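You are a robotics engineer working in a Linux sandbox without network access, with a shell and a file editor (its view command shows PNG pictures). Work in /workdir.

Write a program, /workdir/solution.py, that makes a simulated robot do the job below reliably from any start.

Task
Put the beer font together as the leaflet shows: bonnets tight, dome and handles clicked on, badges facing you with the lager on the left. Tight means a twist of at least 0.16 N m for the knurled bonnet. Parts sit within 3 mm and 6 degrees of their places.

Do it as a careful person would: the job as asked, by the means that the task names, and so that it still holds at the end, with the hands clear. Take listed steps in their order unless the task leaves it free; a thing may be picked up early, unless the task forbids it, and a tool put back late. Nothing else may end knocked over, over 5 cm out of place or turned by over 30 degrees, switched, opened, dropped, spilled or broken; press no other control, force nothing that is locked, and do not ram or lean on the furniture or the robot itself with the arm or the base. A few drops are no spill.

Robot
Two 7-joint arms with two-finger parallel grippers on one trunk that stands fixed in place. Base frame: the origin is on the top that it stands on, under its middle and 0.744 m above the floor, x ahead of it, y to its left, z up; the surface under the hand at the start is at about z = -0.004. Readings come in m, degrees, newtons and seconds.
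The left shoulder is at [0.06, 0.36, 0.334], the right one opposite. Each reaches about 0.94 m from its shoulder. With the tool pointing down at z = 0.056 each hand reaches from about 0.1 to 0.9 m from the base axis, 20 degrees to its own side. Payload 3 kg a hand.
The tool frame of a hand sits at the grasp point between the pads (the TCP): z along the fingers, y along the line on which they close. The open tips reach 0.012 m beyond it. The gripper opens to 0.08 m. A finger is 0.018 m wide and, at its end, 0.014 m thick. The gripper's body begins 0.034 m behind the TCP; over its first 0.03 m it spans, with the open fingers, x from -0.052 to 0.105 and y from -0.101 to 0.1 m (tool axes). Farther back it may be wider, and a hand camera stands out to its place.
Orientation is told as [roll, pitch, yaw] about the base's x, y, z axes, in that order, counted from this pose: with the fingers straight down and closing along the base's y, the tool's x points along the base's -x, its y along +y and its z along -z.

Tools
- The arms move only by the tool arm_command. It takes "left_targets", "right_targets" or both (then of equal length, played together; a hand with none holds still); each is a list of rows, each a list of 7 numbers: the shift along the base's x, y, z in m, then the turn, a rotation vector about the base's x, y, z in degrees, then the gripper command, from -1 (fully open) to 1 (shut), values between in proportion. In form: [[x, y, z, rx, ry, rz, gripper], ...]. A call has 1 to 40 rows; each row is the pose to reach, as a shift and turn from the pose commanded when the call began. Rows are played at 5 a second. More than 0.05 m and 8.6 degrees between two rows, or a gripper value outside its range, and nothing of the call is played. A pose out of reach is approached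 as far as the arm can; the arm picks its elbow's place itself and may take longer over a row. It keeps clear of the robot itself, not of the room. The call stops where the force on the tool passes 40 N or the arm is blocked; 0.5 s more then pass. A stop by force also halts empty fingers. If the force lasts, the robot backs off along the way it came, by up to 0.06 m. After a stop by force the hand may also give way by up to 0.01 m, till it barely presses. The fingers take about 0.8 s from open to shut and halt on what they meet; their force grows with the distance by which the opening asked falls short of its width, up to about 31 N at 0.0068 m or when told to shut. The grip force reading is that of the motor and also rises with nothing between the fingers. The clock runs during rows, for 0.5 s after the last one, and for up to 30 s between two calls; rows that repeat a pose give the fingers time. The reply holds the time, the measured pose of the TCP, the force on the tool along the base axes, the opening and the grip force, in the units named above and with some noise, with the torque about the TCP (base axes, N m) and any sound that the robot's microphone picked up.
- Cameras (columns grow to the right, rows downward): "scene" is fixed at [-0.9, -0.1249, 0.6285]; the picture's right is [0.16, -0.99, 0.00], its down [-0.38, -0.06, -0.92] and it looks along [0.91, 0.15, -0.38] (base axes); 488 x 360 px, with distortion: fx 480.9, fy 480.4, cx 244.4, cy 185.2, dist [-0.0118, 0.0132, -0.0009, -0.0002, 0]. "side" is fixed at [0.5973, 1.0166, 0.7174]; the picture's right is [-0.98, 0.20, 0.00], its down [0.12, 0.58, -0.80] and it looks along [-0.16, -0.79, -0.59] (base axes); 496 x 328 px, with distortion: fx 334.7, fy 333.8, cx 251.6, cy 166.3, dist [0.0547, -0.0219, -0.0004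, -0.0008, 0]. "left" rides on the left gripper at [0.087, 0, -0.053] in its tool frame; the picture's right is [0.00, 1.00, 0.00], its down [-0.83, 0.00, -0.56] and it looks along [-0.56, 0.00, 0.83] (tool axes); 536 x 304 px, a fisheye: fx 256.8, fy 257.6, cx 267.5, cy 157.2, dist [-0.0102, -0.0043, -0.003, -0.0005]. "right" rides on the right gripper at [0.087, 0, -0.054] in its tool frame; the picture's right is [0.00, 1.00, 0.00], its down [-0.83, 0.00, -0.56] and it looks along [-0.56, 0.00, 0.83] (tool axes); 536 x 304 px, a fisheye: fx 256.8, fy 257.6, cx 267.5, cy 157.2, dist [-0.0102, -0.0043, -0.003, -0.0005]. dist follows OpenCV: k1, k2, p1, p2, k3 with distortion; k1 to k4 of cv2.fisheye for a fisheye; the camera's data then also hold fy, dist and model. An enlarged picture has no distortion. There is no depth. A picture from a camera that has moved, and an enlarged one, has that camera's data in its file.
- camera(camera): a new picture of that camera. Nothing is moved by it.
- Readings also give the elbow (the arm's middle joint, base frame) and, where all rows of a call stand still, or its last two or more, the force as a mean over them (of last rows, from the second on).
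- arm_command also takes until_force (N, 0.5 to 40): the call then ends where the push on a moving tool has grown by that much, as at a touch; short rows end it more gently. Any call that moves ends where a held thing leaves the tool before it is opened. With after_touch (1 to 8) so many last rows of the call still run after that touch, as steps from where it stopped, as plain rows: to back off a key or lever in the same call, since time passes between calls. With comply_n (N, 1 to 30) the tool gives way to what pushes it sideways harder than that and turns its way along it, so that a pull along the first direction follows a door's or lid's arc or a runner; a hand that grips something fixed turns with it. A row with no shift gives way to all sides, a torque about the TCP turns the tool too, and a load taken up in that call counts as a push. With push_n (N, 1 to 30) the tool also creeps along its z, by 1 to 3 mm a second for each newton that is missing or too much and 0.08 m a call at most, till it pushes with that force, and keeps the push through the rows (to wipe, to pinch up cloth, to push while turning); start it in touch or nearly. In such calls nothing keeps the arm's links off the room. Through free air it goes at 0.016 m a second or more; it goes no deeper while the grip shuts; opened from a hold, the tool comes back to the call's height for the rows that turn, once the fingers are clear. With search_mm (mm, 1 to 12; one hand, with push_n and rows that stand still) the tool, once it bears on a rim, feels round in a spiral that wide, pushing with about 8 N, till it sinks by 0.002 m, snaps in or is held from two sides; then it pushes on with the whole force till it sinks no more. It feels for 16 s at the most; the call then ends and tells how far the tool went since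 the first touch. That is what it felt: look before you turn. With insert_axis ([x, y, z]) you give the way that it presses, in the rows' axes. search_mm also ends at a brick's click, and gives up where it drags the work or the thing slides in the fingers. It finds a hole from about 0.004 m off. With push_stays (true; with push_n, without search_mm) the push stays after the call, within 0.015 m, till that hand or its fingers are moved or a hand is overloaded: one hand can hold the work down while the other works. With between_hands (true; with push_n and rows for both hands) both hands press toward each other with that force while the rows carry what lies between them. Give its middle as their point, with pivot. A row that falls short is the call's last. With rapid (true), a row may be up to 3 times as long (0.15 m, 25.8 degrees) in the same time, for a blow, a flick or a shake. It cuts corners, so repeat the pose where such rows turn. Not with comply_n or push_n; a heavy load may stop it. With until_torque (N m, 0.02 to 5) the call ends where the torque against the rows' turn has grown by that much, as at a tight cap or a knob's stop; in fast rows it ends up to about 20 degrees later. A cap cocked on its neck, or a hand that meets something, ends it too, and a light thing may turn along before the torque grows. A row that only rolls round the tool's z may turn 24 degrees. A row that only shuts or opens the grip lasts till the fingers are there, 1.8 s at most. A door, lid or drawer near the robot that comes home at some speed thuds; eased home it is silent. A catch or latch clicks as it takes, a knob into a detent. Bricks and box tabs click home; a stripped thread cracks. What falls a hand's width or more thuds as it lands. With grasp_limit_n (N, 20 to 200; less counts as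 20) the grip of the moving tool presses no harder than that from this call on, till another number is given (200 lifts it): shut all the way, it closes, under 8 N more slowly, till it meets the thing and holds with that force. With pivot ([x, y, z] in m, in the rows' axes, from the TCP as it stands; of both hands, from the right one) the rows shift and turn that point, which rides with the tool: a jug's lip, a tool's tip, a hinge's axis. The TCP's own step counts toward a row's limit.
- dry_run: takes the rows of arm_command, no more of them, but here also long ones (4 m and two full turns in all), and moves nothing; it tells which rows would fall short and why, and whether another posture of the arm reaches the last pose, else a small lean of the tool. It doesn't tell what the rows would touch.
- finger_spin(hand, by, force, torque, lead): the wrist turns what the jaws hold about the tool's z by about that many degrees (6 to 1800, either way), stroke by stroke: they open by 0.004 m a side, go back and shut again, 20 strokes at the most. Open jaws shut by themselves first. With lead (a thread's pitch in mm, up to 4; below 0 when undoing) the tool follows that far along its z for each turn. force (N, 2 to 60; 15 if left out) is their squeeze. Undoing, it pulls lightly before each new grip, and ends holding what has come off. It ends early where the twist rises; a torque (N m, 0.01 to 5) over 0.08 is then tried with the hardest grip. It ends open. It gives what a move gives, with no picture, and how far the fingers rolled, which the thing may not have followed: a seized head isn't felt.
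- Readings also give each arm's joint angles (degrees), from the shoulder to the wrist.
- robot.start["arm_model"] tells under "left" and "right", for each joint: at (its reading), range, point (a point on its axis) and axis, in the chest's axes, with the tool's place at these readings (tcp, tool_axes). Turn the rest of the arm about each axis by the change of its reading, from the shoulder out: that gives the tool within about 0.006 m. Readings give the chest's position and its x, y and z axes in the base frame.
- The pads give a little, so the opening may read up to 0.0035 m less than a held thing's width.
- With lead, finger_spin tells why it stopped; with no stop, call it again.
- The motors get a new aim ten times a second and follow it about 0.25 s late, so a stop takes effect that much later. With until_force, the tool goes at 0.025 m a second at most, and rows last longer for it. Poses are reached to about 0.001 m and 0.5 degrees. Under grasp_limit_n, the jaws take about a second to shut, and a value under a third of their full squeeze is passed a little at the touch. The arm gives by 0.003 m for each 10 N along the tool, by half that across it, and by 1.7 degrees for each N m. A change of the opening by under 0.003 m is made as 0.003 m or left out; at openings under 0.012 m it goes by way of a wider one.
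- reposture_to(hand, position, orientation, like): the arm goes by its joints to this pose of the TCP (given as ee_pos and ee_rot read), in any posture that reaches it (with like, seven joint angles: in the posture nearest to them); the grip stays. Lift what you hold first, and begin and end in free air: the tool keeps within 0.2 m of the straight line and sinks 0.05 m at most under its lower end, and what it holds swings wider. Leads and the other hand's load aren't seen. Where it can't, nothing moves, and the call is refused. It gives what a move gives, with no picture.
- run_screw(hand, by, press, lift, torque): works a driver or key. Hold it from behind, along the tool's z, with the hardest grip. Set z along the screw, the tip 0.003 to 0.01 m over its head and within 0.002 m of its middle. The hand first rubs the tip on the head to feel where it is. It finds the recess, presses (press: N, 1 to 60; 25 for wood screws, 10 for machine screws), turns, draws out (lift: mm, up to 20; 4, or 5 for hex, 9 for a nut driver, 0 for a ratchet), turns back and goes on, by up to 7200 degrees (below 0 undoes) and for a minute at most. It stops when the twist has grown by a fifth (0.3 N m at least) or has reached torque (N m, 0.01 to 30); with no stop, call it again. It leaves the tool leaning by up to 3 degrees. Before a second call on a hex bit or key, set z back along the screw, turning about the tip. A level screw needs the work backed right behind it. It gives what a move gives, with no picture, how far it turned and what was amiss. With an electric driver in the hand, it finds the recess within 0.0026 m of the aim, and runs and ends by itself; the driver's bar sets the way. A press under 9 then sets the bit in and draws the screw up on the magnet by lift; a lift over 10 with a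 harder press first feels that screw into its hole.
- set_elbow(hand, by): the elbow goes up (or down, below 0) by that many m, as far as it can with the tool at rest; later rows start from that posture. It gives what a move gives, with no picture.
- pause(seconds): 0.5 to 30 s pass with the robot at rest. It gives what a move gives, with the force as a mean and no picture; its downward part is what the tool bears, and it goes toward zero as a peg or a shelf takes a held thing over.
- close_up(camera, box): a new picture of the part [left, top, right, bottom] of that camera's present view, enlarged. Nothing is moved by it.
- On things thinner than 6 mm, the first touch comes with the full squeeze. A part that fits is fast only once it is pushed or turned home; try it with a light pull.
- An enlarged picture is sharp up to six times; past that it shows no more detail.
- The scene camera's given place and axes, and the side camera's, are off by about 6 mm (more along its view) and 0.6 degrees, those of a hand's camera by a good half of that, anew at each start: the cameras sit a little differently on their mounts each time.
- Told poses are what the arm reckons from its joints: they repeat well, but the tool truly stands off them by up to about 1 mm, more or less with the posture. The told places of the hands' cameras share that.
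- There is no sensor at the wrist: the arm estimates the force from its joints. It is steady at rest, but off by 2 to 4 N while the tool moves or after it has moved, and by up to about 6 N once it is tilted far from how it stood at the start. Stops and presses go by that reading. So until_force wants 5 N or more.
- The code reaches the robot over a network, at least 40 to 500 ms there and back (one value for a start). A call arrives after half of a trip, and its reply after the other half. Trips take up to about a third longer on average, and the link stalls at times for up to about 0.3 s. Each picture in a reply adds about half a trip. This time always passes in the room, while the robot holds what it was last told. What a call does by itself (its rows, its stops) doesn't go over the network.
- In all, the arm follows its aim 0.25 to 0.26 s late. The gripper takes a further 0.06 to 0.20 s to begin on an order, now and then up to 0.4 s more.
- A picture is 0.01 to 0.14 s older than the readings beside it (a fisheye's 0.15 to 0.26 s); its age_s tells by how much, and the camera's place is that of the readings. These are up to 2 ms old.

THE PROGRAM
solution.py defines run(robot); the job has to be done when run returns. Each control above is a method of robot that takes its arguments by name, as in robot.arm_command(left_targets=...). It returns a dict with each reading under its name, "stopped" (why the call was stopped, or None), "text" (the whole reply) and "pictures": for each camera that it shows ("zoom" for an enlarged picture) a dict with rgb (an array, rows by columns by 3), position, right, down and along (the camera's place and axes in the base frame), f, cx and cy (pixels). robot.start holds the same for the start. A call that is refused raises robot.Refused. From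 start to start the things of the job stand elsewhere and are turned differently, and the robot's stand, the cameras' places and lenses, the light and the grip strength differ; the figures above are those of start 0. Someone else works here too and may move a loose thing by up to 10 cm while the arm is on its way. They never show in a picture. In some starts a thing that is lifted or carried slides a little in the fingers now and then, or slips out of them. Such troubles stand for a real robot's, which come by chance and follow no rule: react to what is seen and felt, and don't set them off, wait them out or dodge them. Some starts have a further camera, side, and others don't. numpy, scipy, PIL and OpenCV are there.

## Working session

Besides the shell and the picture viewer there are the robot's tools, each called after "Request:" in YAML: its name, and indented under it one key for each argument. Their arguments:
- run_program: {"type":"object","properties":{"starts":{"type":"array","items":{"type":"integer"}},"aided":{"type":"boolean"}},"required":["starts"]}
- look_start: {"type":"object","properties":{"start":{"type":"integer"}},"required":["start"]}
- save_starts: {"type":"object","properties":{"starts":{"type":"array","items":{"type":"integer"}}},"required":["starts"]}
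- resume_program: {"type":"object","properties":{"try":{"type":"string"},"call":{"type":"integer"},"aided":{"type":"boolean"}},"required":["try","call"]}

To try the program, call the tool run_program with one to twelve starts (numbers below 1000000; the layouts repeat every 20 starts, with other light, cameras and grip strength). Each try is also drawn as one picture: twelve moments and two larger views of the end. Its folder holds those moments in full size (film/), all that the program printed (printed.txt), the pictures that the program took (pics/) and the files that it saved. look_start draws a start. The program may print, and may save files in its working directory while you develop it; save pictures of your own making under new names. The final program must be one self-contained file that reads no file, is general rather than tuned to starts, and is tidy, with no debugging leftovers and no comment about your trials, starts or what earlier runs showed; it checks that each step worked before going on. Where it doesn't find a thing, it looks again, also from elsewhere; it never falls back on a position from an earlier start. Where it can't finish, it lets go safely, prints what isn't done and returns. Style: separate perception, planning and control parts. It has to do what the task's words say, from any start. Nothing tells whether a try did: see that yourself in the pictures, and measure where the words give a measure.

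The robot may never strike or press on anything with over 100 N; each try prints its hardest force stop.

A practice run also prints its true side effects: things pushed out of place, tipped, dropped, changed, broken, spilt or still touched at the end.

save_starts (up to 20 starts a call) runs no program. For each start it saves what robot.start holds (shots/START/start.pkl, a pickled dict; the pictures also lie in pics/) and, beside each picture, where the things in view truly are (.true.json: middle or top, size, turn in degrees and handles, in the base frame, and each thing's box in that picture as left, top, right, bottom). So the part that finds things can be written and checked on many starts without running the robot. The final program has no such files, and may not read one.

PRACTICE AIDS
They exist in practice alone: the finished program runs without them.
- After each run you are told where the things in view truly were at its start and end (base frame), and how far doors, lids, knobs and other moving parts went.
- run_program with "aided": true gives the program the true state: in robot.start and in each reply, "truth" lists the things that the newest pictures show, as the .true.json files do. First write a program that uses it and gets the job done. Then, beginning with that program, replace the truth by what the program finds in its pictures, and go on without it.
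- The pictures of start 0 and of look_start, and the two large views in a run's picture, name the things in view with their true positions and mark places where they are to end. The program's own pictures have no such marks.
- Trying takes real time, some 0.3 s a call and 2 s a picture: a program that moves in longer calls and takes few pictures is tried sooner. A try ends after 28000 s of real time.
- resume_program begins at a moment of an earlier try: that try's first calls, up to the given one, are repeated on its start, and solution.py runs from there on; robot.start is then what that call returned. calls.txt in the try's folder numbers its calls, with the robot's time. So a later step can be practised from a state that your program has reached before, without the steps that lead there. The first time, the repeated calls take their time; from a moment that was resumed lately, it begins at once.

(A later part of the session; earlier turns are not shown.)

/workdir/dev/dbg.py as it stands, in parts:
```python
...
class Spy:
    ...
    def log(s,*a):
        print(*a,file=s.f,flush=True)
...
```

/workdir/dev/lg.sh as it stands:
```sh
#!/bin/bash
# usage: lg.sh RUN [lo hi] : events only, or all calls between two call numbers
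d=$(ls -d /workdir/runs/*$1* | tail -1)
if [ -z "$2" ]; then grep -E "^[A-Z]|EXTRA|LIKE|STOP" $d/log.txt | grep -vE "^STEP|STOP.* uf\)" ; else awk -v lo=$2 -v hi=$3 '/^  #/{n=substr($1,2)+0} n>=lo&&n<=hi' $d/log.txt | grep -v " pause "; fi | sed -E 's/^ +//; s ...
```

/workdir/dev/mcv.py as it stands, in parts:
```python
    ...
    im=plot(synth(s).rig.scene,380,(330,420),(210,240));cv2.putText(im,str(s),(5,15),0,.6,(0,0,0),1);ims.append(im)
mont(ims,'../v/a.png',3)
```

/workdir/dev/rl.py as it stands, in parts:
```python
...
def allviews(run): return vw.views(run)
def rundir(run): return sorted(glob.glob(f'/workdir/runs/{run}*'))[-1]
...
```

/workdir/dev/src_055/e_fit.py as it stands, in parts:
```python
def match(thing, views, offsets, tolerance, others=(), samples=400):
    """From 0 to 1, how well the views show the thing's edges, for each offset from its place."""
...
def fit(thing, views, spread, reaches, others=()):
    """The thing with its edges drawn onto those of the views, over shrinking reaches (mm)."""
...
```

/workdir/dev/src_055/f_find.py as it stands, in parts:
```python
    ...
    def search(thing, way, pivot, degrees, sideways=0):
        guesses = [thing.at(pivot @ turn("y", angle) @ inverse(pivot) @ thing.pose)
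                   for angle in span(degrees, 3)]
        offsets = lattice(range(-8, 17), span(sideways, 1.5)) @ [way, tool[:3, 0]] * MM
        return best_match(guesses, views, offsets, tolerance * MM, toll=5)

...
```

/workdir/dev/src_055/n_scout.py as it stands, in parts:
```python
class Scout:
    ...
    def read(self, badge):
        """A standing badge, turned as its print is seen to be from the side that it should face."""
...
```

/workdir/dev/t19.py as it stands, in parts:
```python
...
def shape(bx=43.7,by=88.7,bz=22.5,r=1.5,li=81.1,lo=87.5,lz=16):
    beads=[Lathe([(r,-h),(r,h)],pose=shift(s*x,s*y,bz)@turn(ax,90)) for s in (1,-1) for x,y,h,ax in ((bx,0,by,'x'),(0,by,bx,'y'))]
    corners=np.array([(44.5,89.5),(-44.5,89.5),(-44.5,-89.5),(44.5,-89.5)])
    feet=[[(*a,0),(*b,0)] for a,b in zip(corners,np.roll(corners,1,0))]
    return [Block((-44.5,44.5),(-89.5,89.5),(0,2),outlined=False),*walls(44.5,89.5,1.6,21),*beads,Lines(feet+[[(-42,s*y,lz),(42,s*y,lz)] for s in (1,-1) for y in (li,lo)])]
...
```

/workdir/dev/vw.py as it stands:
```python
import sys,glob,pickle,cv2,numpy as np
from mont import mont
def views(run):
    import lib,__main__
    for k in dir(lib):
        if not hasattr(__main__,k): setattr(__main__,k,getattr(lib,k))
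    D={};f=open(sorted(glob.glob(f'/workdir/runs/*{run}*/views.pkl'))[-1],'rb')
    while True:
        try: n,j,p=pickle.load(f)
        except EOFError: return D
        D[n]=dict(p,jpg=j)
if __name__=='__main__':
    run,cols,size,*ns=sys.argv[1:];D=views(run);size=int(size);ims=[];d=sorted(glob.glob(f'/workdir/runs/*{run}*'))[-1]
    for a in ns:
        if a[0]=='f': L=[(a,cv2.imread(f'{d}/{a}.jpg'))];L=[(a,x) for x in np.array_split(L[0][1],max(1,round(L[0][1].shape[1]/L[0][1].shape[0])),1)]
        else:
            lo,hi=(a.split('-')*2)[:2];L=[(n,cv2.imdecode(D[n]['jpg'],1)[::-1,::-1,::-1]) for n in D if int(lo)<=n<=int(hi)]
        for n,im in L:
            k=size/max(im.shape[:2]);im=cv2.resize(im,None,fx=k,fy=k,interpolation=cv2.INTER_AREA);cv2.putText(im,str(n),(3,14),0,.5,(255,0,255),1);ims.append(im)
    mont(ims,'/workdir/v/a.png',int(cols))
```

```bash
cd /workdir; grep ^STEP runs/062_start163/log.txt; n=$(grep "^STEP.*left seal" runs/062_start163/log.txt | sed -E 's/.*@([0-9]+).*/\1/'); W=150 dev/lg.sh 062_start163 $((n+8)) $((n+125))
```

```text
STEP @66 drip tray
STEP @111 drip grid
STEP @159 left seal
STEP @194 left piston
STEP @346 left bonnet
#167 l 6x[0.4,0.5,-50.6] uf=12 [512.8,380.2,44.2] F [0.3,-0.2,0.5] w 30.1 0.1  
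FIT11 inspect seal [0.06 0.26 -1.21] [0.09 -1.34 0.03] s1.000 g0.27>0.72 m0.76
#170 l 1x[-1.2,0.3,1.2] [511.9,380.0,45.4] F [0.2,0.5,0.1] w 30.1 0.0  
#171 l 8x[1.0,0.1,-36.0] uf=7 [513.4,380.5,9.3] F [-0.5,1.1,0.1] w 30.1 0.1  
#172 l 3x[0.0,0.0,0.0] grasp_limit_n=20 [512.7,380.6,9.0] F [-0.6,0.9,0.2] w 11.9 16.0  
#173 l 4x[-0.8,0.1,35.0] [511.7,380.5,43.5] F [-0.2,0.8,-1.2] w 11.9 17.6  
#174 l 5x[-1.1,-0.2,40.0] [511.1,380.8,84.0] F [-0.3,0.8,-1.7] w 11.9 17.0  
FIT12 check_load seal [-0.39 -0.34 -0.24] [-0.01 0.01 0.] s0.983 g0.04>0.54 m0.47
LOAD 
#177 repos l [502.5,353.7,236.9] F [0.2,0.3,-1.8] w 11.9 16.5 [-5,-11,10,147,-20,43,0]  
#178 repos l [349.8,206.7,306.7] F [0.1,2.4,-1.0] w 11.9 17.2 [78,-55,-46,156,-38,74,-14]  
#181 l 5x[0.1,-0.1,-40.1] uf=12 [349.7,206.3,265.8] F [-1.1,0.4,0.8] w 11.9 17.6  
FIT13 font_near font [-0.04 -0. -0.37] [-0.01 0. -0.01] s1.000 g0.38>0.49 
FIT14 check_load seal [-0.2 0.13 0.13] [0.01 0.12 0.01] s0.987 g0.24>0.50 m0.42
LOAD 
#185 l 2x[-0.2,0.1,-23.6] uf=12 [349.8,206.4,242.5] F [-0.4,0.2,0.3] w 11.9 17.2  
#186 l 1x[-0.1,0.3,-3.5] uf=12 [349.8,206.6,239.2] F [-0.1,0.6,-0.1] w 11.9 17.3  
#187 l 4x[0.0,0.0,-7.2] uf=7 [349.9,206.7,232.8] F [-0.2,0.7,2.9] w 11.9 17.2  
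ENTER left seal True [0.22 -0. 0.93] 
FASTEN left seal True
#188 l 3x[0.0,0.0,0.0] [350.8,206.9,232.8] F [2.6,1.2,3.2] w 27.6 0.0  
#189 l 4x[1.1,0.2,36.0] uf=12 [350.6,207.1,268.1] F [-0.2,0.0,-1.9] w 28.0 0.0  
#192 l 4x[0.0,0.0,40.0] uf=12 [350.0,207.1,308.1] F [-0.3,-0.4,-1.2] w 28.0 0.1  
FIT15 seen_on_seat seal [-0.1 0.22 0.28] [-0.08 -0.33 0.] s1.000 g0.09>0.09 m0.09
SEEN left seal (True,([0.,0.,0.]),'')
STEP @194 left piston
CHOOSE @194 left piston ('right','tilt',0,0.0,0.01,0.027) 2s
#195 r 3x[0.0,0.0,0.0] [146.1,-847.4,467.8] F [-1.6,0.0,0.6] w 26.9 0.1  
#196 repos l [306.0,728.4,462.4] F [0.8,-0.3,-0.4] w 28.0 0.1 [-40,-23,-12,123,-10,79,-4]  
#197 repos l [145.1,847.9,468.0] F [0.6,0.3,-0.5] w 28.0 0.1 [-80,-12,0,112,0,80,0]  
#198 repos r [608.6,-368.5,210.8] F [0.8,0.2,0.0] w 26.9 0.1 [-2,9,2,126,-1,44,20]  
#199 repos r [541.0,-129.3,130.0] F [-0.8,-0.1,0.5] w 26.9 0.0 [26,16,0,131,-1,32,26]  
#202 r 5x[1.4,0.1,-49.8] uf=12 [543.0,-129.1,81.0] F [-1.1,0.4,0.7] w 26.9 0.1  
FIT16 inspect piston [0.5 0.02 -0.22] [-0.12 0.35 -0.01] s1.000 g0.42>0.59 m0.53
#205 r 1x[-0.1,-0.1,0.2] [542.9,-129.1,81.0] F [-1.0,0.4,0.7] w 26.9 0.1  
#206 r 8x[0.2,-0.0,-36.0] uf=7 [543.2,-130.1,45.0] F [-1.1,0.3,1.2] w 26.9 0.1  
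#207 r 3x[0.0,0.0,0.0] grasp_limit_n=200 [543.3,-130.1,45.1] F [-1.0,0.3,1.4] w 11.5 43.2  
#208 r 4x[0.2,-0.1,35.0] [543.7,-130.2,79.5] F [0.2,1.1,0.0] w 11.5 42.9  
#209 r 4x[-0.2,0.0,40.0] [543.2,-130.3,119.2] F [0.1,1.6,0.2] w 11.5 43.1  
FIT17 check_load piston [0.11 -0.19 -0.12] [-0.54 -0.38 -0.] s1.014 g0.39>0.42 m0.40
LOAD 
#212 repos r [493.3,60.8,364.5] F [-0.6,0.5,-0.8] w 11.5 43.2 [42,9,3,102,-1,69,27]  
#213 repos r [349.7,207.4,348.9] F [-0.9,0.9,-0.8] w 11.5 43.1 [62,15,2,96,-1,70,28]  
#216 r 5x[0.5,0.0,-40.3] uf=12 [350.2,207.7,308.8] F [-0.6,0.3,-0.7] w 11.5 42.6  
FIT18 font_near font [-0.08 0.38 0.39] [0.01 0.02 0.01] s1.000 g0.42>0.49 
FIT19 check_load piston [0.53 -0.07 -0.08] [0.11 -0.5 0.] s1.010 g0.39>0.48 m0.38
LOAD 
#220 r 2x[0.4,0.8,-22.2] uf=12 [350.8,208.7,286.1] F [-0.2,0.8,0.4] w 11.5 42.8  
#221 r 1x[-0.2,-0.5,-3.7] uf=12 [350.8,207.8,282.7] F [-1.0,0.9,0.9] w 11.5 43.1  
#222 r 19x[0.0,0.0,-41.6] uf=7 [350.8,208.6,260.4] F [-1.4,0.5,0.2] w 11.5 42.9  STOP row 13 (right uf) 
ENTER left piston True [0.18 0.02 7.15] 
#223 r 1x[0.0,0.0,0.0] [351.2,208.3,260.9] F [-0.6,3.5,0.0] w 11.5 43.3  
#224 r 1x[0.0,0.0,-1.5] [350.9,208.4,260.9] F [0.5,2.1,2.7] w 11.5 43.4  
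#225 r 1x[0.0,0.0,-1.5] [350.9,208.1,260.5] F [-1.5,1.7,5.5] w 11.5 42.6  
#226 r 1x[0.0,0.0,-1.5] [351.1,208.6,260.0] F [-0.9,0.7,6.0] w 11.5 43.4  
#227 r 1x[0.0,-0.0,-1.5] [351.1,208.7,259.3] F [0.4,2.7,7.7] w 11.5 42.7  
#228 r 1x[0.0,-0.1,-1.5] [351.0,208.3,258.2] F [-2.2,-1.3,12.4] w 11.5 43.2  
#229 r 1x[0.0,0.0,-1.5] [350.9,208.2,257.8] F [0.0,2.0,10.1] w 11.5 42.9  
#230 r 1x[0.0,0.0,-1.5] [351.0,208.5,257.3] F [-0.4,1.5,12.9] w 11.5 43.2  
#231 r 1x[0.0,0.0,-1.5] [350.8,208.6,257.1] F [-0.8,1.3,14.6] w 11.5 42.6  
#232 r 1x[0.0,-0.0,-1.5] [350.9,208.6,256.8] F [-1.1,0.3,18.0] w 11.5 43.2  
#233 r 1x[0.0,-0.0,-1.5] [351.1,208.8,256.8] F [-0.9,-1.5,19.8] w 11.5 43.4  
#234 r 1x[0.0,-0.2,-1.5] [351.1,208.8,256.7] F [-1.5,-1.0,21.6] w 11.5 42.8  
#235 r 1x[0.0,-0.2,-1.5] [351.2,208.9,256.4] F [-1.7,-1.4,23.2] w 11.5 42.8  
#236 r 1x[0.0,-0.3,-1.5] [351.4,208.8,255.7] F [-2.1,-0.2,25.6] w 11.5 43.0  
#237 r 1x[-0.1,-0.2,-1.5] [351.7,208.7,255.2] F [-2.3,-0.5,27.6] w 11.5 43.4  
#238 r 1x[-0.4,-0.1,-1.5] [351.7,208.7,254.9] F [-1.2,-0.2,29.6] w 11.5 42.7  
#239 r 5x[0.7,0.9,17.0] [351.0,208.2,256.2] F [1.1,4.8,1.5] w 11.5 42.7  
FASTEN left piston False
#240 r 3x[0.0,0.0,0.0] [350.9,208.1,256.4] F [-1.2,1.9,0.7] w 26.6 0.0  
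#241 r 4x[-0.1,0.2,36.5] uf=12 [350.6,207.9,291.7] F [-1.9,0.8,0.1] w 26.6 0.1  
#244 r 4x[0.0,0.0,40.0] uf=12 [350.4,208.1,331.5] F [-0.9,1.3,0.6] w 26.6 0.0  
FIT20 seen_on_seat piston [2.44 -0.32 -7.51] [-0.67 3.66 -0.01] s1.000 g0.08>0.50 m0.50
SEEN left piston (False,([-2.93,-2.44,7.11]),'')
MEND piston right 0.0 0.09085587882512523
#247 r 3x[0.0,0.0,0.0] [350.4,208.1,331.3] F [-0.9,1.3,0.6] w 26.6 0.1  
#248 repos r [349.3,207.2,338.1] F [-1.2,0.9,0.2] w 26.6 0.1 [62,15,1,97,0,68,-52]  
#251 r 6x[0.1,-0.4,-50.3] uf=12 [348.7,206.8,287.4] F [-1.6,0.7,-0.1] w 26.6 0.0  
FIT21 font_near font [-0.59 0.52 -0.28] [0.01 -0. 0.] s1.000 g0.14>0.31 
FIT22 seen_on_seat piston [1. 0.39 -6.91] [0.43 1.4 -0.01] s1.000 g0.13>0.43 m0.43
SEEN left piston (False,([0.6 ,-1.47,6.47]),'')
#254 r 1x[-0.5,-1.1,7.6] [348.8,205.3,294.7] F [-0.8,1.0,-1.1] w 26.6 0.1  
#255 r 8x[0.0,0.0,-36.0] uf=7 [349.4,205.4,259.0] F [-1.6,1.2,1.1] w 26.6 0.1  
#256 r 3x[0.0,0.0,0.0] grasp_limit_n=200 [348.3,205.3,259.3] F [-1.4,1.4,0.9] w 11.5 42.8  
#257 r 1x[0.0,0.0,-0.1] [348.3,205.3,259.3] F [-1.4,1.5,0.9] w 11.5 43.1  
#258 r 1x[0.3,0.5,-1.5] [348.8,205.8,259.1] F [-1.5,0.2,4.1] w 11.5 43.3  
#259 r 1x[0.0,0.0,-1.5] [348.7,206.0,258.8] F [-1.1,0.6,4.1] w 11.5 43.0  
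#260 r 1x[0.0,0.0,-1.5] [349.0,206.3,257.5] F [-1.5,-0.1,5.4] w 11.5 42.8  
#261 r 1x[0.0,0.0,-1.5] [349.1,206.3,257.3] F [-2.2,-1.7,9.4] w 11.5 43.2  
#262 r 1x[0.0,0.0,-1.5] [349.1,206.4,257.3] F [-2.9,-2.7,12.3] w 11.5 42.9  
#263 r 1x[0.0,0.0,-1.5] [349.1,206.6,257.7] F [-3.6,-1.3,14.9] w 11.5 43.1  
#264 r 1x[0.0,-0.2,-1.5] [349.2,206.5,257.5] F [-3.9,-2.1,16.5] w 11.5 42.7  
#265 r 1x[0.0,-0.1,-1.5] [349.2,206.6,257.5] F [-4.6,-3.3,19.9] w 11.5 43.1  
#266 r 1x[0.0,-0.2,-1.5] [349.1,206.8,257.1] F [-4.8,-3.2,21.9] w 11.5 43.1  
#267 r 1x[0.0,-0.4,-1.5] [348.9,206.6,256.2] F [-3.1,-0.8,20.5] w 11.5 42.5  
#268 r 1x[0.0,-0.2,-1.5] [349.1,206.5,255.8] F [-3.9,-2.0,23.9] w 11.5 43.1  
#269 r 1x[0.0,-0.1,-1.5] [348.6,206.3,254.2] F [-4.9,-2.6,25.8] w 11.5 42.6  
#270 r 1x[0.0,0.0,-1.5] [348.8,206.5,253.8] F [-5.1,-2.1,25.6] w 11.5 42.8  
#271 r 1x[0.0,-0.1,-1.5] [349.2,206.7,254.4] F [-5.8,-4.1,29.7] w 11.9 42.8  
#272 r 1x[0.0,-0.3,-1.5] [348.7,207.0,254.9] F [-0.9,0.4,3.7] w 11.9 42.8  STOP row 1 (right hand): the force on the tool passed its limit at 40 N (th
#273 r 1x[0.2,-0.9,0.0] [348.9,206.7,255.2] F [-1.7,1.8,4.1] w 11.9 43.0  
FASTEN left piston False
#274 r 3x[0.0,0.0,0.0] [348.7,206.1,253.7] F [-1.0,-0.2,0.6] w 26.9 0.0  
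#275 r 4x[-0.2,-0.0,33.8] uf=12 [348.6,205.5,287.3] F [-1.0,0.8,1.1] w 26.9 0.1  
#278 r 4x[0.0,0.0,40.0] uf=12 [348.6,205.3,327.5] F [-0.8,0.7,-0.4] w 26.9 0.1  
FIT23 seen_on_seat piston [0.93 1.69 -6.86] [5.38 4.01 -0.] s1.000 g-0.04>0.51 m0.51
SEEN left piston (False,([1.97,-1.91,6.58]),'')
MEND piston right 0.0 0.04293442791051437
#281 repos r [348.2,205.9,345.1] F [-0.3,0.5,-0.2] w 26.9 0.0 [63,15,0,97,0,68,17]  
#284 r 5x[0.7,-0.2,-49.7] uf=12 [349.2,205.8,295.0] F [-0.9,-0.4,0.3] w 26.9 0.1  
```

```bash
cd /workdir; sed -n 1,84p src/c_parts.py; sed -n 125,150p src/c_parts.py; grep -n -i seal src/i_plan.py; cd dev; cat > t1.py <<'E'
from rl import *
A=allviews('062_start163')
ims=[]
for n in sorted(A):
    if 179<=n<=194 or 213<=n<=219:
        im=cv2.imdecode(A[n]['jpg'],1)[::-1,::-1,::-1];im=cv2.resize(im,(330,330));cv2.putText(im,str(n),(5,20),0,.6,(0,255,0),2);ims.append(im)
while len(ims)%4: ims.append(0*ims[0])
cv2.imwrite('../v/a.png',np.vstack([np.hstack(ims[i:i+4]) for i in range(0,len(ims),4)]))
E
python3 t1.py
```

```text
# The font stands on the origin of its drawing. Its taps point along -x, and +y is on the left.
SIDES = {"left": 1, "right": -1}
PLATE_TOP, RACK_TOP, COLUMN_TOP, SLOT_TOP, TAP_TOP = 6.2, 9.5, 234.0, 222.0, 211.7
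TRAY_X, TAP_X, TAP_Y = -105.0, -75.0, 62.0
LEAFLET_LEAN = 30


def walls(x, y, thickness, height, pose=None, outlined=False):
    """Four walls whose outer faces lie so far from their middle."""
    return [Block(xs, ys, (1, height), pose=pose, outlined=outlined) for side in (1, -1)
            for xs, ys in (((side * (x - thickness), side * x), (-y, y)),
                           ((-x, x), (side * (y - thickness), side * y)))]


def frame_shape(outlined):
    """The low frame on the font's plate in which the tray sits."""
    return walls(49, 94, 3, 11, shift(TRAY_X, 0, 0), outlined)


def tap_shape(pose=None):
    return Lathe([(5.5, 138), (8.4, 180), (14, 180), (14, 201.4), (12, 201.4), (12, TAP_TOP)],
                 [(12, TAP_TOP), (9.9, TAP_TOP), (14, 201.4)], pose)


def font_shape():
    solids = [Block((-165, 45), (-110, 110), (0.3, 4.5)),
              Block((-162, 42), (-107, 107), (4.5, PLATE_TOP), outlined=False),
              *frame_shape(False),
              Lathe([(36, 5), (36, 10), (25, 18), (25, COLUMN_TOP)],
                    [(25, COLUMN_TOP), (21.9, COLUMN_TOP)]),
              Lathe([(17, -100), (19, -98), (19, 98), (17, 100)],
                    pose=shift(0, 0, 190) @ turn("x", 90))]
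    for side in SIDES.values():
        solids += [Block((-7.6, 7.6), (side * 32.4, side * 91.6), (205, SLOT_TOP)),
                   tap_shape(shift(TAP_X, side * TAP_Y, 0)),
                   Lathe([(8, TAP_X), (8, 0)], pose=shift(0, side * TAP_Y, 190) @ turn("y", 90))]
        solids += [Lathe([(3.5, 5), (3.5, 6.4)], [(3.5, 6.4)], shift(x, side * 95, 0), False)
                   for x in (-35, 30)]
    return solids


def rack_shape():
    solids = [Block((-60, 60), (-115, 115), (0, RACK_TOP), rim=True)]
    solids += [Block((-42, -28), (y - 29, y + 29), (RACK_TOP, 22), outlined=False)
               for y in (-50, 50)]
    solids += [Lathe([(r, RACK_TOP), (r, 17)], [(r, 17), (r - 3.7, 17)], shift(35, y, 0))
               for r, y in ((15.8, 85), (15.8, 30), (13.2, -30), (13.2, -85))]
    return solids


def on_leaflet(ys, zs):
    """Points of the leaflet's leaning face, given from the middle of the dark plan on it."""
    return apply(turn("y", LEAFLET_LEAN) @ shift(-0.3, -135, 45), lattice([0], ys, zs))


def leaflet_shape():
    plan = on_leaflet((-34.5, 34.5), (-34, 34))
    return [Block((0, 185), (-202, 202), (0, 1)),
            Block((0, 2), (-202, 202), (0, 293), pose=turn("y", LEAFLET_LEAN)),
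            Block((148, 185), (-190, 190), (1, 248), outlined=False),
            Lines(plan[[(0, 1), (1, 3), (3, 2), (2, 0)], :])]


def beyond_shape():
    """The higher table behind the font's own, and the things on it."""
    return [Block((348, 900), (-900, 900), (0, 135)), Block((420, 900), (-900, 900), (135, 270))]


def tray_shape():
    corners = np.array([(45.3, 90.5), (-45.3, 90.5), (-45.3, -90.5), (45.3, -90.5)])
    rims = [[(*a, z), (*b, z)] for a, b in zip(corners, np.roll(corners, 1, 0)) for z in (0, 22.7)]
    ledges = [[(-42, y, 16), (42, y, 16)] for y in (-81.1, 81.1)]
    return [Block((-45, 45), (-90, 90), (0, 2), outlined=False), *walls(45, 90, 2.7, 22.5),
            Lines(rims + ledges)]


def grid_shape():
    slots = [[(-32, y, 3.5), (32, y, 3.5)]
             for y in np.outer((1, -1), 16.1 + 9.53 * np.arange(7)).flat]
    return [Block((-41, 41), (-86, 86), (0, 3.5)), Lathe([(8, 3.5), (8, 19.6)], [(8, 19.6)]),
            Lines(slots)]


HOLE, BORE = 6.7, 12.4
BADGE = [Block((-4, 4), (-25.9, 25.9), (0, 57.8), rim=True)]

# Things are sought in this order, so that the plainer ones keep their places from the others.
KINDS = {
    "plate": Kind([Block((-105, 105), (-110, 110), (0.3, 4.5))], BLACK,
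                  lattice((0, -80, 80), (0, -80, 80), [5]), 8, [upright(90)]),
    "grid": Kind(grid_shape(), BLACK, lattice((0, -36, 36), (0, -80, 80), [3]), 6, [upright(180)]),
    "tray": Kind(tray_shape(), STEEL, lattice((0, -25, 25), (0, -65, 65), [8]), 6, [upright(180)]),
    "dome": Kind([Lathe([(20.5, 0), (20.5, 8.3), (26, 8.3), (26, 19.2), (20, 23), (11, 26.5),
                         (0, 28)], [(26, 19.2)])], COPPER,
                 lattice((0, -12, 12), (0, -12, 12), [20]), 3,
                 [upright(), lying(26, 14), upturned(28)]),
    "lager badge": Kind(BADGE, YELLOW, lattice([0], (0, -20, 20), (32, 50)), 3,
                        [upright(180), lying(4, 29)]),
    "cider badge": Kind(BADGE, GREEN, lattice([0], (0, -20, 20), (32, 50)), 3,
                        [upright(180), lying(4, 29)]),
    "seal": Kind(seal_shape(), RED, lattice((4, -4), (4, -4), [9]), 1.6,
                 [upright(), lying(7.7, 4.5)]),
    "bonnet": Kind([Lathe([(17, 0), (17, 14.7)], [(17, 14.7), (HOLE, 14.7), (BORE, 0)])], STEEL,
                   lattice((-8.5, 8.5), (-8.5, 8.5), [13]), 2.2,
                   [upright(), lying(17, 7.4), upturned(14.7)], hollow=True),
    "piston": Kind([Lathe([(8, 0), (8, 15), (6, 15), (6, 48), (5.3, 50)], [(5.3, 50), (8, 15)])],
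                   WHITE, lattice([0], [0], (25, 5, 14, 36, 46)), 2.6,
                   [upright(), lying(7.4, 25, 93.5), upturned(50)], 2),
    "handle": Kind([Lathe([(10.45, 0), (10.45, 18), (12.7, 65.4), (7.8, 71.8)], [(7.8, 71.8)])],
34:        A seal need only be in, for the piston seats it. A piston may lean until its bonnet is on.
38:        if self.kind == "seal":
166:    """Holds on a seal, a bonnet or the dome. The last ones serve to right it."""
187:             "seal": ring_holds(size, 3.5, 15.4, 9), "bonnet": ring_holds(size, 5, 34, 14.7),
```

View /workdir/v/a.png

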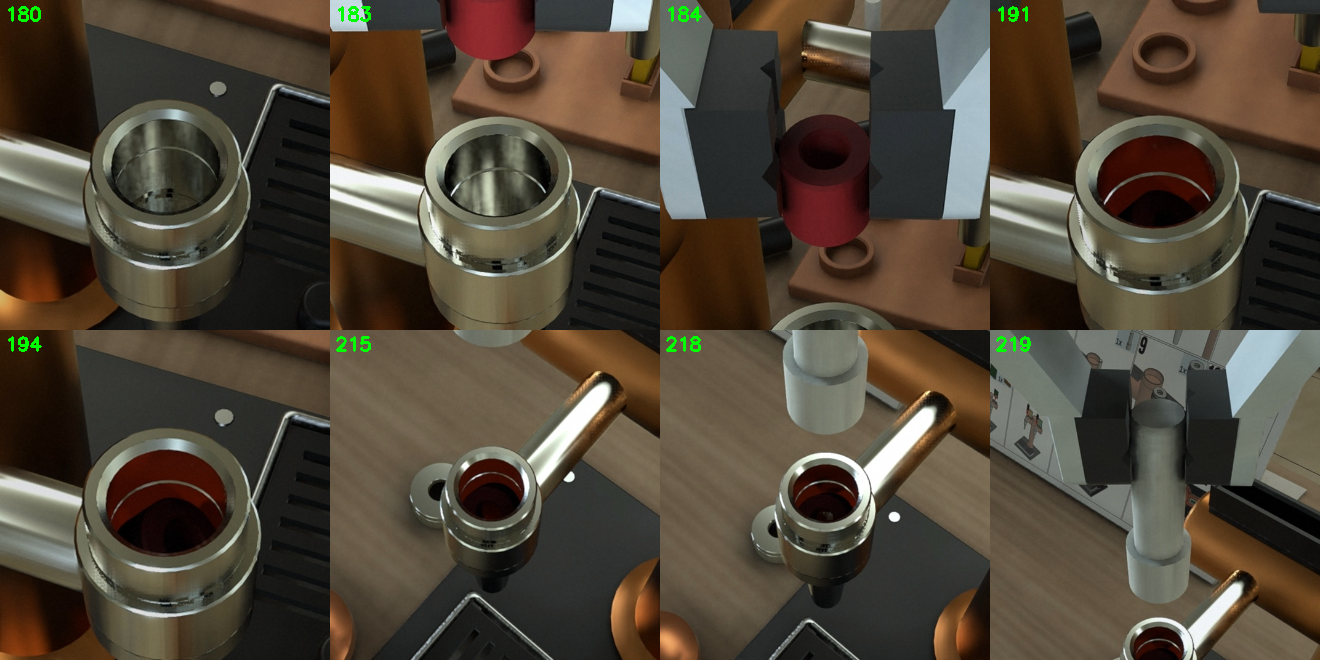

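```bash
cd /workdir; cd dev; cat > t2.py <<'E'
import glob,re,numpy as np
for f in sorted(glob.glob('/workdir/runs/0[56]*/log.txt')):
    run=f.split('/')[-2]
    if run<'055' or run[:3] in('057','058','060'): continue
    L=open(f).read().split('\n')
    for i,l in enumerate(L):
        if re.match(r'ENTER \w+ seal',l):
            side=l.split()[1]
            g=lambda l:re.search(r'\] F \[([^\]]*)\] w (\S+) (\S+)',l)
            pre=[x for x in L[:i] if g(x)][-2:];post=next(x for x in L[i:] if g(x))
            F=lambda x:np.array(eval(g(x).group(1)))
            seen=next(x for x in L[i:] if x.startswith('SEEN'));fit=next(x for x in L[i:] if 'seen_on_seat' in x)
            j=next((k for k in range(i,len(L)) if L[k].startswith('FASTEN '+side+' piston')),None)
            if j is None: continue
            ent=[(k,float(re.findall(r'[-\d.]+',L[k])[2])) for k in range(i+1,j) if L[k].startswith('ENTER')]
            P=[x for x in L[ent[-1][0]:j] if g(x)][:-1]
            z=lambda x:eval(re.search(r'(\[[^\[\]]*\]) F \[',x).group(1))[2]
            print(run[:3],run[9:],side[0],re.search(r'\[.*\]',l).group(0).replace('  ',' '),'w',g(pre[1]).group(2),'dF',(F(pre[1])-F(pre[0])).round(0)[2],(F(post)-F(pre[0])).round(0),fit.split()[-1],'ent',[round(e[1],1) for e in ent],'sank',round(z(P[0])-z(P[-1]),1),F(P[-1])[2])
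E
python3 t2.py
```

```text
055 122 l [ 0.04 -0.19 1.51] w 12.2 dF 1.0 [-0.  0.  0.] m0.20 ent [0.1] sank 1.6 6.1
055 122 r [ 0.29 -0.18 -0.01] w 12.2 dF 1.0 [1. 1. 1.] m0.18 ent [46.6, -0.9] sank 0.2 6.5
055 125 l [-0.11 0.18 0.61] w 11.3 dF 2.0 [ 0.  0. -0.] m0.13 ent [-0.9] sank 0.5 6.4
055 125 r [-0.06 -0.16 1.96] w 11.3 dF 3.0 [1. 0. 0.] m0.70 ent [48.2, 1.9] sank 3.6 18.4
055 128 l [ 0.44 -0.17 3.11] w 10.1 dF 2.0 [-2. -2.  1.] m0.60 ent [50.2, 49.5, 49.8, 0.2] sank 1.3 8.1
055 128 r [-0.08 0.56 1.14] w 10.2 dF 6.0 [-1. -0. -1.] m0.22 ent [51.2, 2.4] sank 4.3 8.1
055 129 l [-0.29 -0.31 1.62] w 10.1 dF 3.0 [-1.  2.  0.] m0.13 ent [-0.6] sank 0.7 6.5
055 129 r [ 0.34 -0.05 2.82] w 9.9 dF 1.0 [ 0. -1.  1.] m0.65 ent [49.6, 0.7] sank 1.7 8.5
055 130 l [ 0.74 -0.22 2.14] w 11.2 dF 6.0 [ 0.  1. -0.] m0.58 ent [47.6, 0.1] sank 1.8 15.2
055 130 r [ 0.15 -0.98 1.8 ] w 11.6 dF 6.0 [0. 1. 0.] m0.46 ent [46.9, 0.2] sank 1.7 13.3
055 131 l [0.52 0.85 2.99] w 10.6 dF 6.0 [ 0. -0. -0.] m0.71 ent [48.7, 1.4] sank 2.5 21.1
055 131 r [ 0.71 -0.55 3.2 ] w 10.8 dF 0.0 [-1. -0. -0.] m0.73 ent [48.5, 1.8] sank 3.4 11.2
055 133 l [-0.44 0.42 -0.07] w 10.5 dF 2.0 [2. 1. 1.] m0.25 ent [-0.9] sank 0.2 5.0
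055 133 r [0.15 0.3 1.1 ] w 10.5 dF 3.0 [ 0. -1.  1.] m0.11 ent [-1.3] sank 0.0 4.2
055 152 l [-0.15 0.43 3.47] w 12.6 dF 2.0 [-0.  1.  1.] m0.56 ent [45.9, 1.6] sank 3.1 19.6
055 152 r [-0.47 -0.1  0.51] w 12.2 dF 2.0 [ 0. -0. -0.] m0.09 ent [-2.4] sank 0.0 2.1
056 135 l [ 0.38 -0.1  2.16] w 9.8 dF 5.0 [-0.  1. -0.] m0.52 ent [50.8, 0.8] sank 2.0 13.3
056 135 r [-0.35 0.41 0.85] w 10.1 dF 3.0 [ 2.  0. -1.] m0.15 ent [-0.6] sank 0.7 7.4
056 136 l [0.53 0.65 1.04] w 9.9 dF 2.0 [-0.  0.  0.] m0.54 ent [49.4, -0.9] sank 0.3 3.4
056 136 r [0.33 1.13 1.99] w 9.9 dF 4.0 [ 1. -0.  0.] m0.56 ent [50.5, -0.3] sank 1.3 12.1
056 137 l [0.11 0.26 0.35] w 11.9 dF 0.0 [ 1.  0. -0.] m0.17 ent [8.3] sank 10.2 10.0
056 137 r [-0.28 -0.52 0.3 ] w 11.5 dF 1.0 [-1. -1.  1.] m0.19 ent [-2.8] sank 0.0 1.8
056 138 l [ 0.21 -0.16 1.37] w 11.0 dF 0.0 [ 0. -0.  0.] m0.67 ent [48.8, 4.9] sank 6.3 11.3
056 138 r [ 0.48 -0.24 1.02] w 11.4 dF 0.0 [ 1. -1. -2.] m0.22 ent [0.0] sank 1.3 12.4
056 139 l [0.42 0.9 0.31] w 11.7 dF -0.0 [0. 1. 0.] m0.15 ent [-0.3] sank 1.0 12.1
056 139 r [0.35 0.27 0.1 ] w 11.7 dF 1.0 [-0.  0. -0.] m0.35 ent [-2.9] sank 0.0 1.9
056 141 l [0.28 0.28 1.29] w 11.6 dF 0.0 [ 1.  1. -0.] m0.21 ent [-0.9] sank 0.3 4.7
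056 141 r [ 0.72 -0.13 1.21] w 11.2 dF 3.0 [ 1.  0. -0.] m0.64 ent [47.7, 0.5] sank 1.8 10.8
056 146 l [ 0.17 -0.13 1.36] w 11.8 dF 2.0 [ 2.  0. -3.] m0.56 ent [47.2, -0.7] sank 0.6 8.9
056 146 r [-0.41 0.18 0.17] w 11.5 dF 6.0 [-3.  0.  2.] m0.15 ent [-3.0] sank 0.0 1.8
056 147 l [ 0.19 -0.12 0.14] w 11.7 dF 0.0 [ 0. -0.  0.] m0.19 ent [-1.9] sank 0.0 1.5
056 147 r [ 0.48 -0.02 0.8 ] w 11.3 dF 0.0 [ 0.  1. -0.] m0.17 ent [46.7, -2.0] sank 0.0 2.7
059 142 l [-0.05 -0.4  1.23] w 12.4 dF 2.0 [-1. -1.  0.] m0.54 ent [46.5, 1.5] sank 2.8 15.4
059 142 r [ 0.  -0.56 1.86] w 12.7 dF 4.0 [-0.  2. -1.] m0.50 ent [45.8, 0.9] sank 2.0 17.5
059 143 l [ 0.66 0.57 -0.17] w 12.0 dF 0.0 [ 1.  0. -0.] m0.18 ent [47.9, -0.6] sank 0.5 8.5
059 143 r [ 0.71 -0.25 1.66] w 12.4 dF 3.0 [-1. -0. -1.] m0.56 ent [47.3, -0.4] sank 1.2 8.9
059 144 l [-0.15 -0.33 0.47] w 9.7 dF -0.0 [-4.  2. -0.] m0.08 ent [1.0] sank 2.5 13.1
059 144 r [ 0.37 -0.2 -0.01] w 10.1 dF 1.0 [1. 1. 0.] m0.26 ent [4.1] sank 4.9 5.8
059 145 l [-0.08 0.48 2.18] w 11.4 dF -0.0 [-1. -0.  0.] m0.20 ent [49.2, -0.8] sank 0.9 3.8
059 145 r [-0.3 -0.45 0.29] w 11.2 dF 2.0 [-1. -1. -1.] m0.28 ent [-0.2] sank 1.1 5.1
059 148 l [ 0.14 -0.51 3.29] w 9.9 dF 1.0 [ 1. -1.  0.] m0.59 ent [50.1, -1.3] sank 0.0 0.8
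059 148 r [-0.14 -0.13 0.23] w 9.7 dF 3.0 [-0. -0.  1.] m0.27 ent [-0.9] sank 1.2 2.2
059 149 l [ 0.24 -0.02 -0.03] w 10.1 dF -2.0 [ 0. -0. -2.] m0.27 ent [51.1, -1.2] sank 0.0 6.8
059 149 r [0.14 0.19 0.6 ] w 9.6 dF 1.0 [ 0. -1. -0.] m0.15 ent [-0.3] sank 1.3 3.1
059 150 l [ 0.31 0.02 -0.28] w 11.6 dF 2.0 [1. 1. 0.] m0.15 ent [-2.6] sank 0.0 1.0
059 150 r [-0.08 0.26 0.96] w 11.6 dF 0.0 [ 2. -2. -1.] m0.21 ent [47.8, 8.0] sank 9.4 8.6
059 160 l [-0.08 0.07 -0.46] w 10.4 dF -1.0 [-1.  0. -1.] m0.22 ent [48.3, -1.4] sank 0.0 0.7
059 160 r [0.1 0.18 0.28] w 10.2 dF 1.0 [ 1. -0.  1.] m0.21 ent [-2.0] sank 0.0 0.0
061 151 l [0.43 0.4 2. ] w 10.4 dF 3.0 [ 0. -0. -0.] m0.69 ent [48.9, -0.8] sank 0.3 6.6
061 151 r [ 0.02 -0.6  2.37] w 10.1 dF 5.0 [-1. -1. -0.] m0.64 ent [49.0, 0.2] sank 1.6 9.0
061 153 l [0.89 0.45 0.37] w 11.2 dF 0.0 [0. 0. 0.] m0.24 ent [-0.6] sank 1.0 5.8
061 153 r [ 0.73 -0.4  2.16] w 11.1 dF 4.0 [ 1. -0. -1.] m0.62 ent [48.7, 0.7] sank 2.0 9.8
061 154 l [ 0.75 -0.3  3.2 ] w 10.4 dF -0.0 [ 0.  0. -1.] m0.59 ent [49.7, 6.2] sank 7.1 5.7
061 154 r [ 0.54 -0.34 4.22] w 10.4 dF 0.0 [0. 0. 0.] m0.53 ent [48.5, -0.9] sank 0.1 6.3
061 155 l [ 0.11 -0.67 2.18] w 9.1 dF 4.0 [ 1. -1. -1.] m0.60 ent [49.4, -0.6] sank 1.1 8.1
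061 155 r [0.77 0.35 1.98] w 9.8 dF 3.0 [0. 1. 1.] m0.18 ent [49.6, 1.9] sank 2.8 14.5
061 156 l [-0.03 -0.29 2.41] w 9.3 dF 3.0 [-2.  0.  3.] m0.54 ent [49.6, -0.1] sank 1.0 10.5
061 156 r [0.08 0.51 2.41] w 9.6 dF 3.0 [ 2. -0. -2.] m0.55 ent [50.3, -1.0] sank 0.5 8.2
061 157 l [0.38 0.06 1.69] w 12.0 dF 3.0 [-0.  0. -1.] m0.55 ent [47.1, 0.8] sank 2.6 11.7
061 157 r [0.61 0.02 0.64] w 12.0 dF 1.0 [-0. -1.  0.] m0.21 ent [-2.3] sank 0.0 2.3
061 158 l [ 0.57 -0.01 2.17] w 10.6 dF 3.0 [-2. -0.  3.] m0.61 ent [48.9, -1.5] sank 0.0 1.0
061 158 r [-0.29 -0.01 0.5 ] w 10.3 dF -1.0 [-0.  2. -1.] m0.13 ent [-2.5] sank 0.0 0.5
061 159 l [-0.11 0.37 0.31] w 11.5 dF 0.0 [ 1.  1. -0.] m0.13 ent [-2.7] sank 0.0 0.2
061 159 r [ 0.66 -0.64 0.18] w 11.2 dF 1.0 [ 1. -0.  1.] m0.70 ent [47.5, 1.7] sank 2.8 12.6
062 161 l [0.31 0.2 2.71] w 10.9 dF 5.0 [-0.  0. -0.] m0.58 ent [47.9, 0.2] sank 1.5 5.2
062 161 r [ 0.7 -0.41 1.79] w 11.0 dF 4.0 [-0.  0.  0.] m0.67 ent [48.3, 0.2] sank 1.7 15.0
062 162 l [-0.43 -0.46 0.9 ] w 12.5 dF 3.0 [ 1. -0.  0.] m0.10 ent [-0.7] sank 0.3 4.3
062 162 r [-0.27 -1.25 0.47] w 11.4 dF -0.0 [ 1. -1. -0.] m0.14 ent [-0.4] sank 1.1 8.7
062 163 l [ 0.22 -0.  0.93] w 11.9 dF 3.0 [3. 1. 3.] m0.09 ent [7.2] sank 6.0 29.6
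062 164 l [-0.33 -0.01 -0.38] w 8.9 dF 1.0 [1. 1. 0.] m0.07 ent [51.4, -4.4] sank 0.0 2.4
062 164 r [ 0.89 -0.04 3.1 ] w 9.8 dF 4.0 [-1. -2. -1.] m0.41 ent [50.0, -3.9] sank 0.0 0.2
062 165 l [0.69 0.23 2.17] w 11.2 dF 5.0 [ 1.  1. -0.] m0.65 ent [47.5, 7.7] sank 3.7 32.1
062 165 r [-0.16 -0.18 1.78] w 11.3 dF 4.0 [-1.  0. -0.] m0.69 ent [48.3, 0.5] sank 1.9 17.0
062 166 l [0.19 0.42 1.44] w 12.5 dF 4.0 [ 0.  1. -0.] m0.54 ent [47.6, -0.0] sank 1.1 10.1
062 166 r [-0.43 0.37 2.97] w 12.2 dF -1.0 [ 3. -1. -2.] m0.52 ent [46.6, -2.7] sank 0.0 4.5
062 167 l [-0.44 0.14 1.91] w 11.2 dF 4.0 [-0.  1. -1.] m0.56 ent [47.7, 2.3] sank 3.5 5.8
062 167 r [-0.24 0.27 2.22] w 10.9 dF 4.0 [-0.  0. -1.] m0.60 ent [47.3, 8.6] sank 10.2 18.0
062 168 l [ 0.1 -0.04 1.02] w 10.3 dF 2.0 [ 2. -0. -0.] m0.11 ent [-1.6] sank 0.0 -0.2
062 168 r [ 0.46 -0.51 2.25] w 9.9 dF 3.0 [ 0. -1. -1.] m0.70 ent [49.6, -0.0] sank 1.2 9.4
062 169 l [-0.18 -0.33 1.83] w 9.7 dF 4.0 [-0. -2. -0.] m0.55 ent [50.3, -2.4] sank 0.0 2.2
062 169 r [ 0.02 -0.39 -0.51] w 9.9 dF 1.0 [-0.  0.  0.] m0.11 ent [50.2, -1.6] sank 0.0 0.2
062 170 l [-0.59 -0.2  0.58] w 11.5 dF 0.0 [-0.  1.  0.] m0.26 ent [-1.6] sank 0.0 -2.9
062 170 r [ 0.09 -0.4  0.48] w 11.2 dF -0.0 [-1.  1. -0.] m0.24 ent [-0.7] sank 0.7 9.6
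```

```bash
cd /workdir/dev; cat > t1.py <<'E'
from rl import *
import sys,re
ims=[]
for spec in sys.argv[1:]:
    run,side=spec.split(':');A=allviews(run)
    L=open(rundir(run)+'/log.txt').read()
    n=int(re.search(r'STEP @(\d+) %s\w+ piston'%side,L).group(1))
    for m in (n-3,n):
        im=cv2.imdecode(A[m]['jpg'],1)[::-1,::-1,::-1];h=im.shape[0];im=im[h//6:h*5//6,h//6:h*5//6]
        im=(255*(cv2.resize(im,(230,230))/255.)**.5).astype(np.uint8);cv2.putText(im,spec[9:],(5,20),0,.6,(0,255,0),2);ims.append(im)
    allviews.cache_clear()
while len(ims)%6: ims.append(0*ims[0])
cv2.imwrite('../v/a.png',np.vstack([np.hstack(ims[i:i+6]) for i in range(0,len(ims),6)]))
E
python3 t1.py 062_start163:l 056_start137:l 059_start144:r 062_start162:l 062_start170:l 059_start150:r 062_start165:l 062_start167:r 061_start154:l 062_start164:l 062_start161:l 062_start161:r; cd ..; n=$(grep "^STEP.*left piston" runs/062_start165/log.txt | sed -E 's/.*@([0-9]+).*/\1/'); W=150 dev/lg.sh 062_start165 $((n+22)) $((n+125)) | sed -E 's/^#([0-9]+) . 1x\[[^]]*\] \[[^,]*,[^,]*,([^]]*)\] F \[[^,]*,[^,]*,([^]]*)\].*/\2:\3/' | grep -v '^#\|LOAD\|FIT' | tr '\n' ' '
```

```text
253.2:5.5 253.0:10.2 252.6:12.7 251.9:15.0 251.2:17.8 249.3:17.1 248.1:17.3 246.8:17.6 244.4:15.1 243.7:17.6 243.1:19.7 243.0:20.5 241.6:24.3 239.7:20.9 238.6:22.7 237.3:24.3 236.2:24.4 234.2:24.2 233.7:25.0 232.1:25.6 230.4:24.4 228.5:25.3 228.5:30.1 225.7:23.0 223.6:23.7 ENTER left piston False [0.1 1.06 47.53]  ENTER left piston True [2.46 -0.15 7.74]  221.1:1.4 221.0:4.1 220.9:8.3 220.9:9.9 220.9:15.7 220.8:18.0 220.8:23.4 220.3:23.5 218.3:27.0 217.8:29.5 217.4:32.1 FASTEN left piston False SEEN left piston (False,([-0.48,0.42,5.88]),'') MEND piston left 0.0 0.10983016833404596 SEEN left piston (False,([0.35,-0.78,3.51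]),'') 275.4:1.1 239.9:1.7 239.9:4.0 239.9:8.2 240.0:9.5 239.9:13.9 239.8:15.2 239.7:19.2 238.8:21.9 238.3:21.9 236.8:22.4 234.9:20.7 FASTEN left piston True SEEN left piston (True,([-0.3 ,0.59,-0.11]),'') STEP @346 left bonnet CHOOSE @346 left bonnet ('left','tilt',10,1.25,0.15,0.048) 2s 
```

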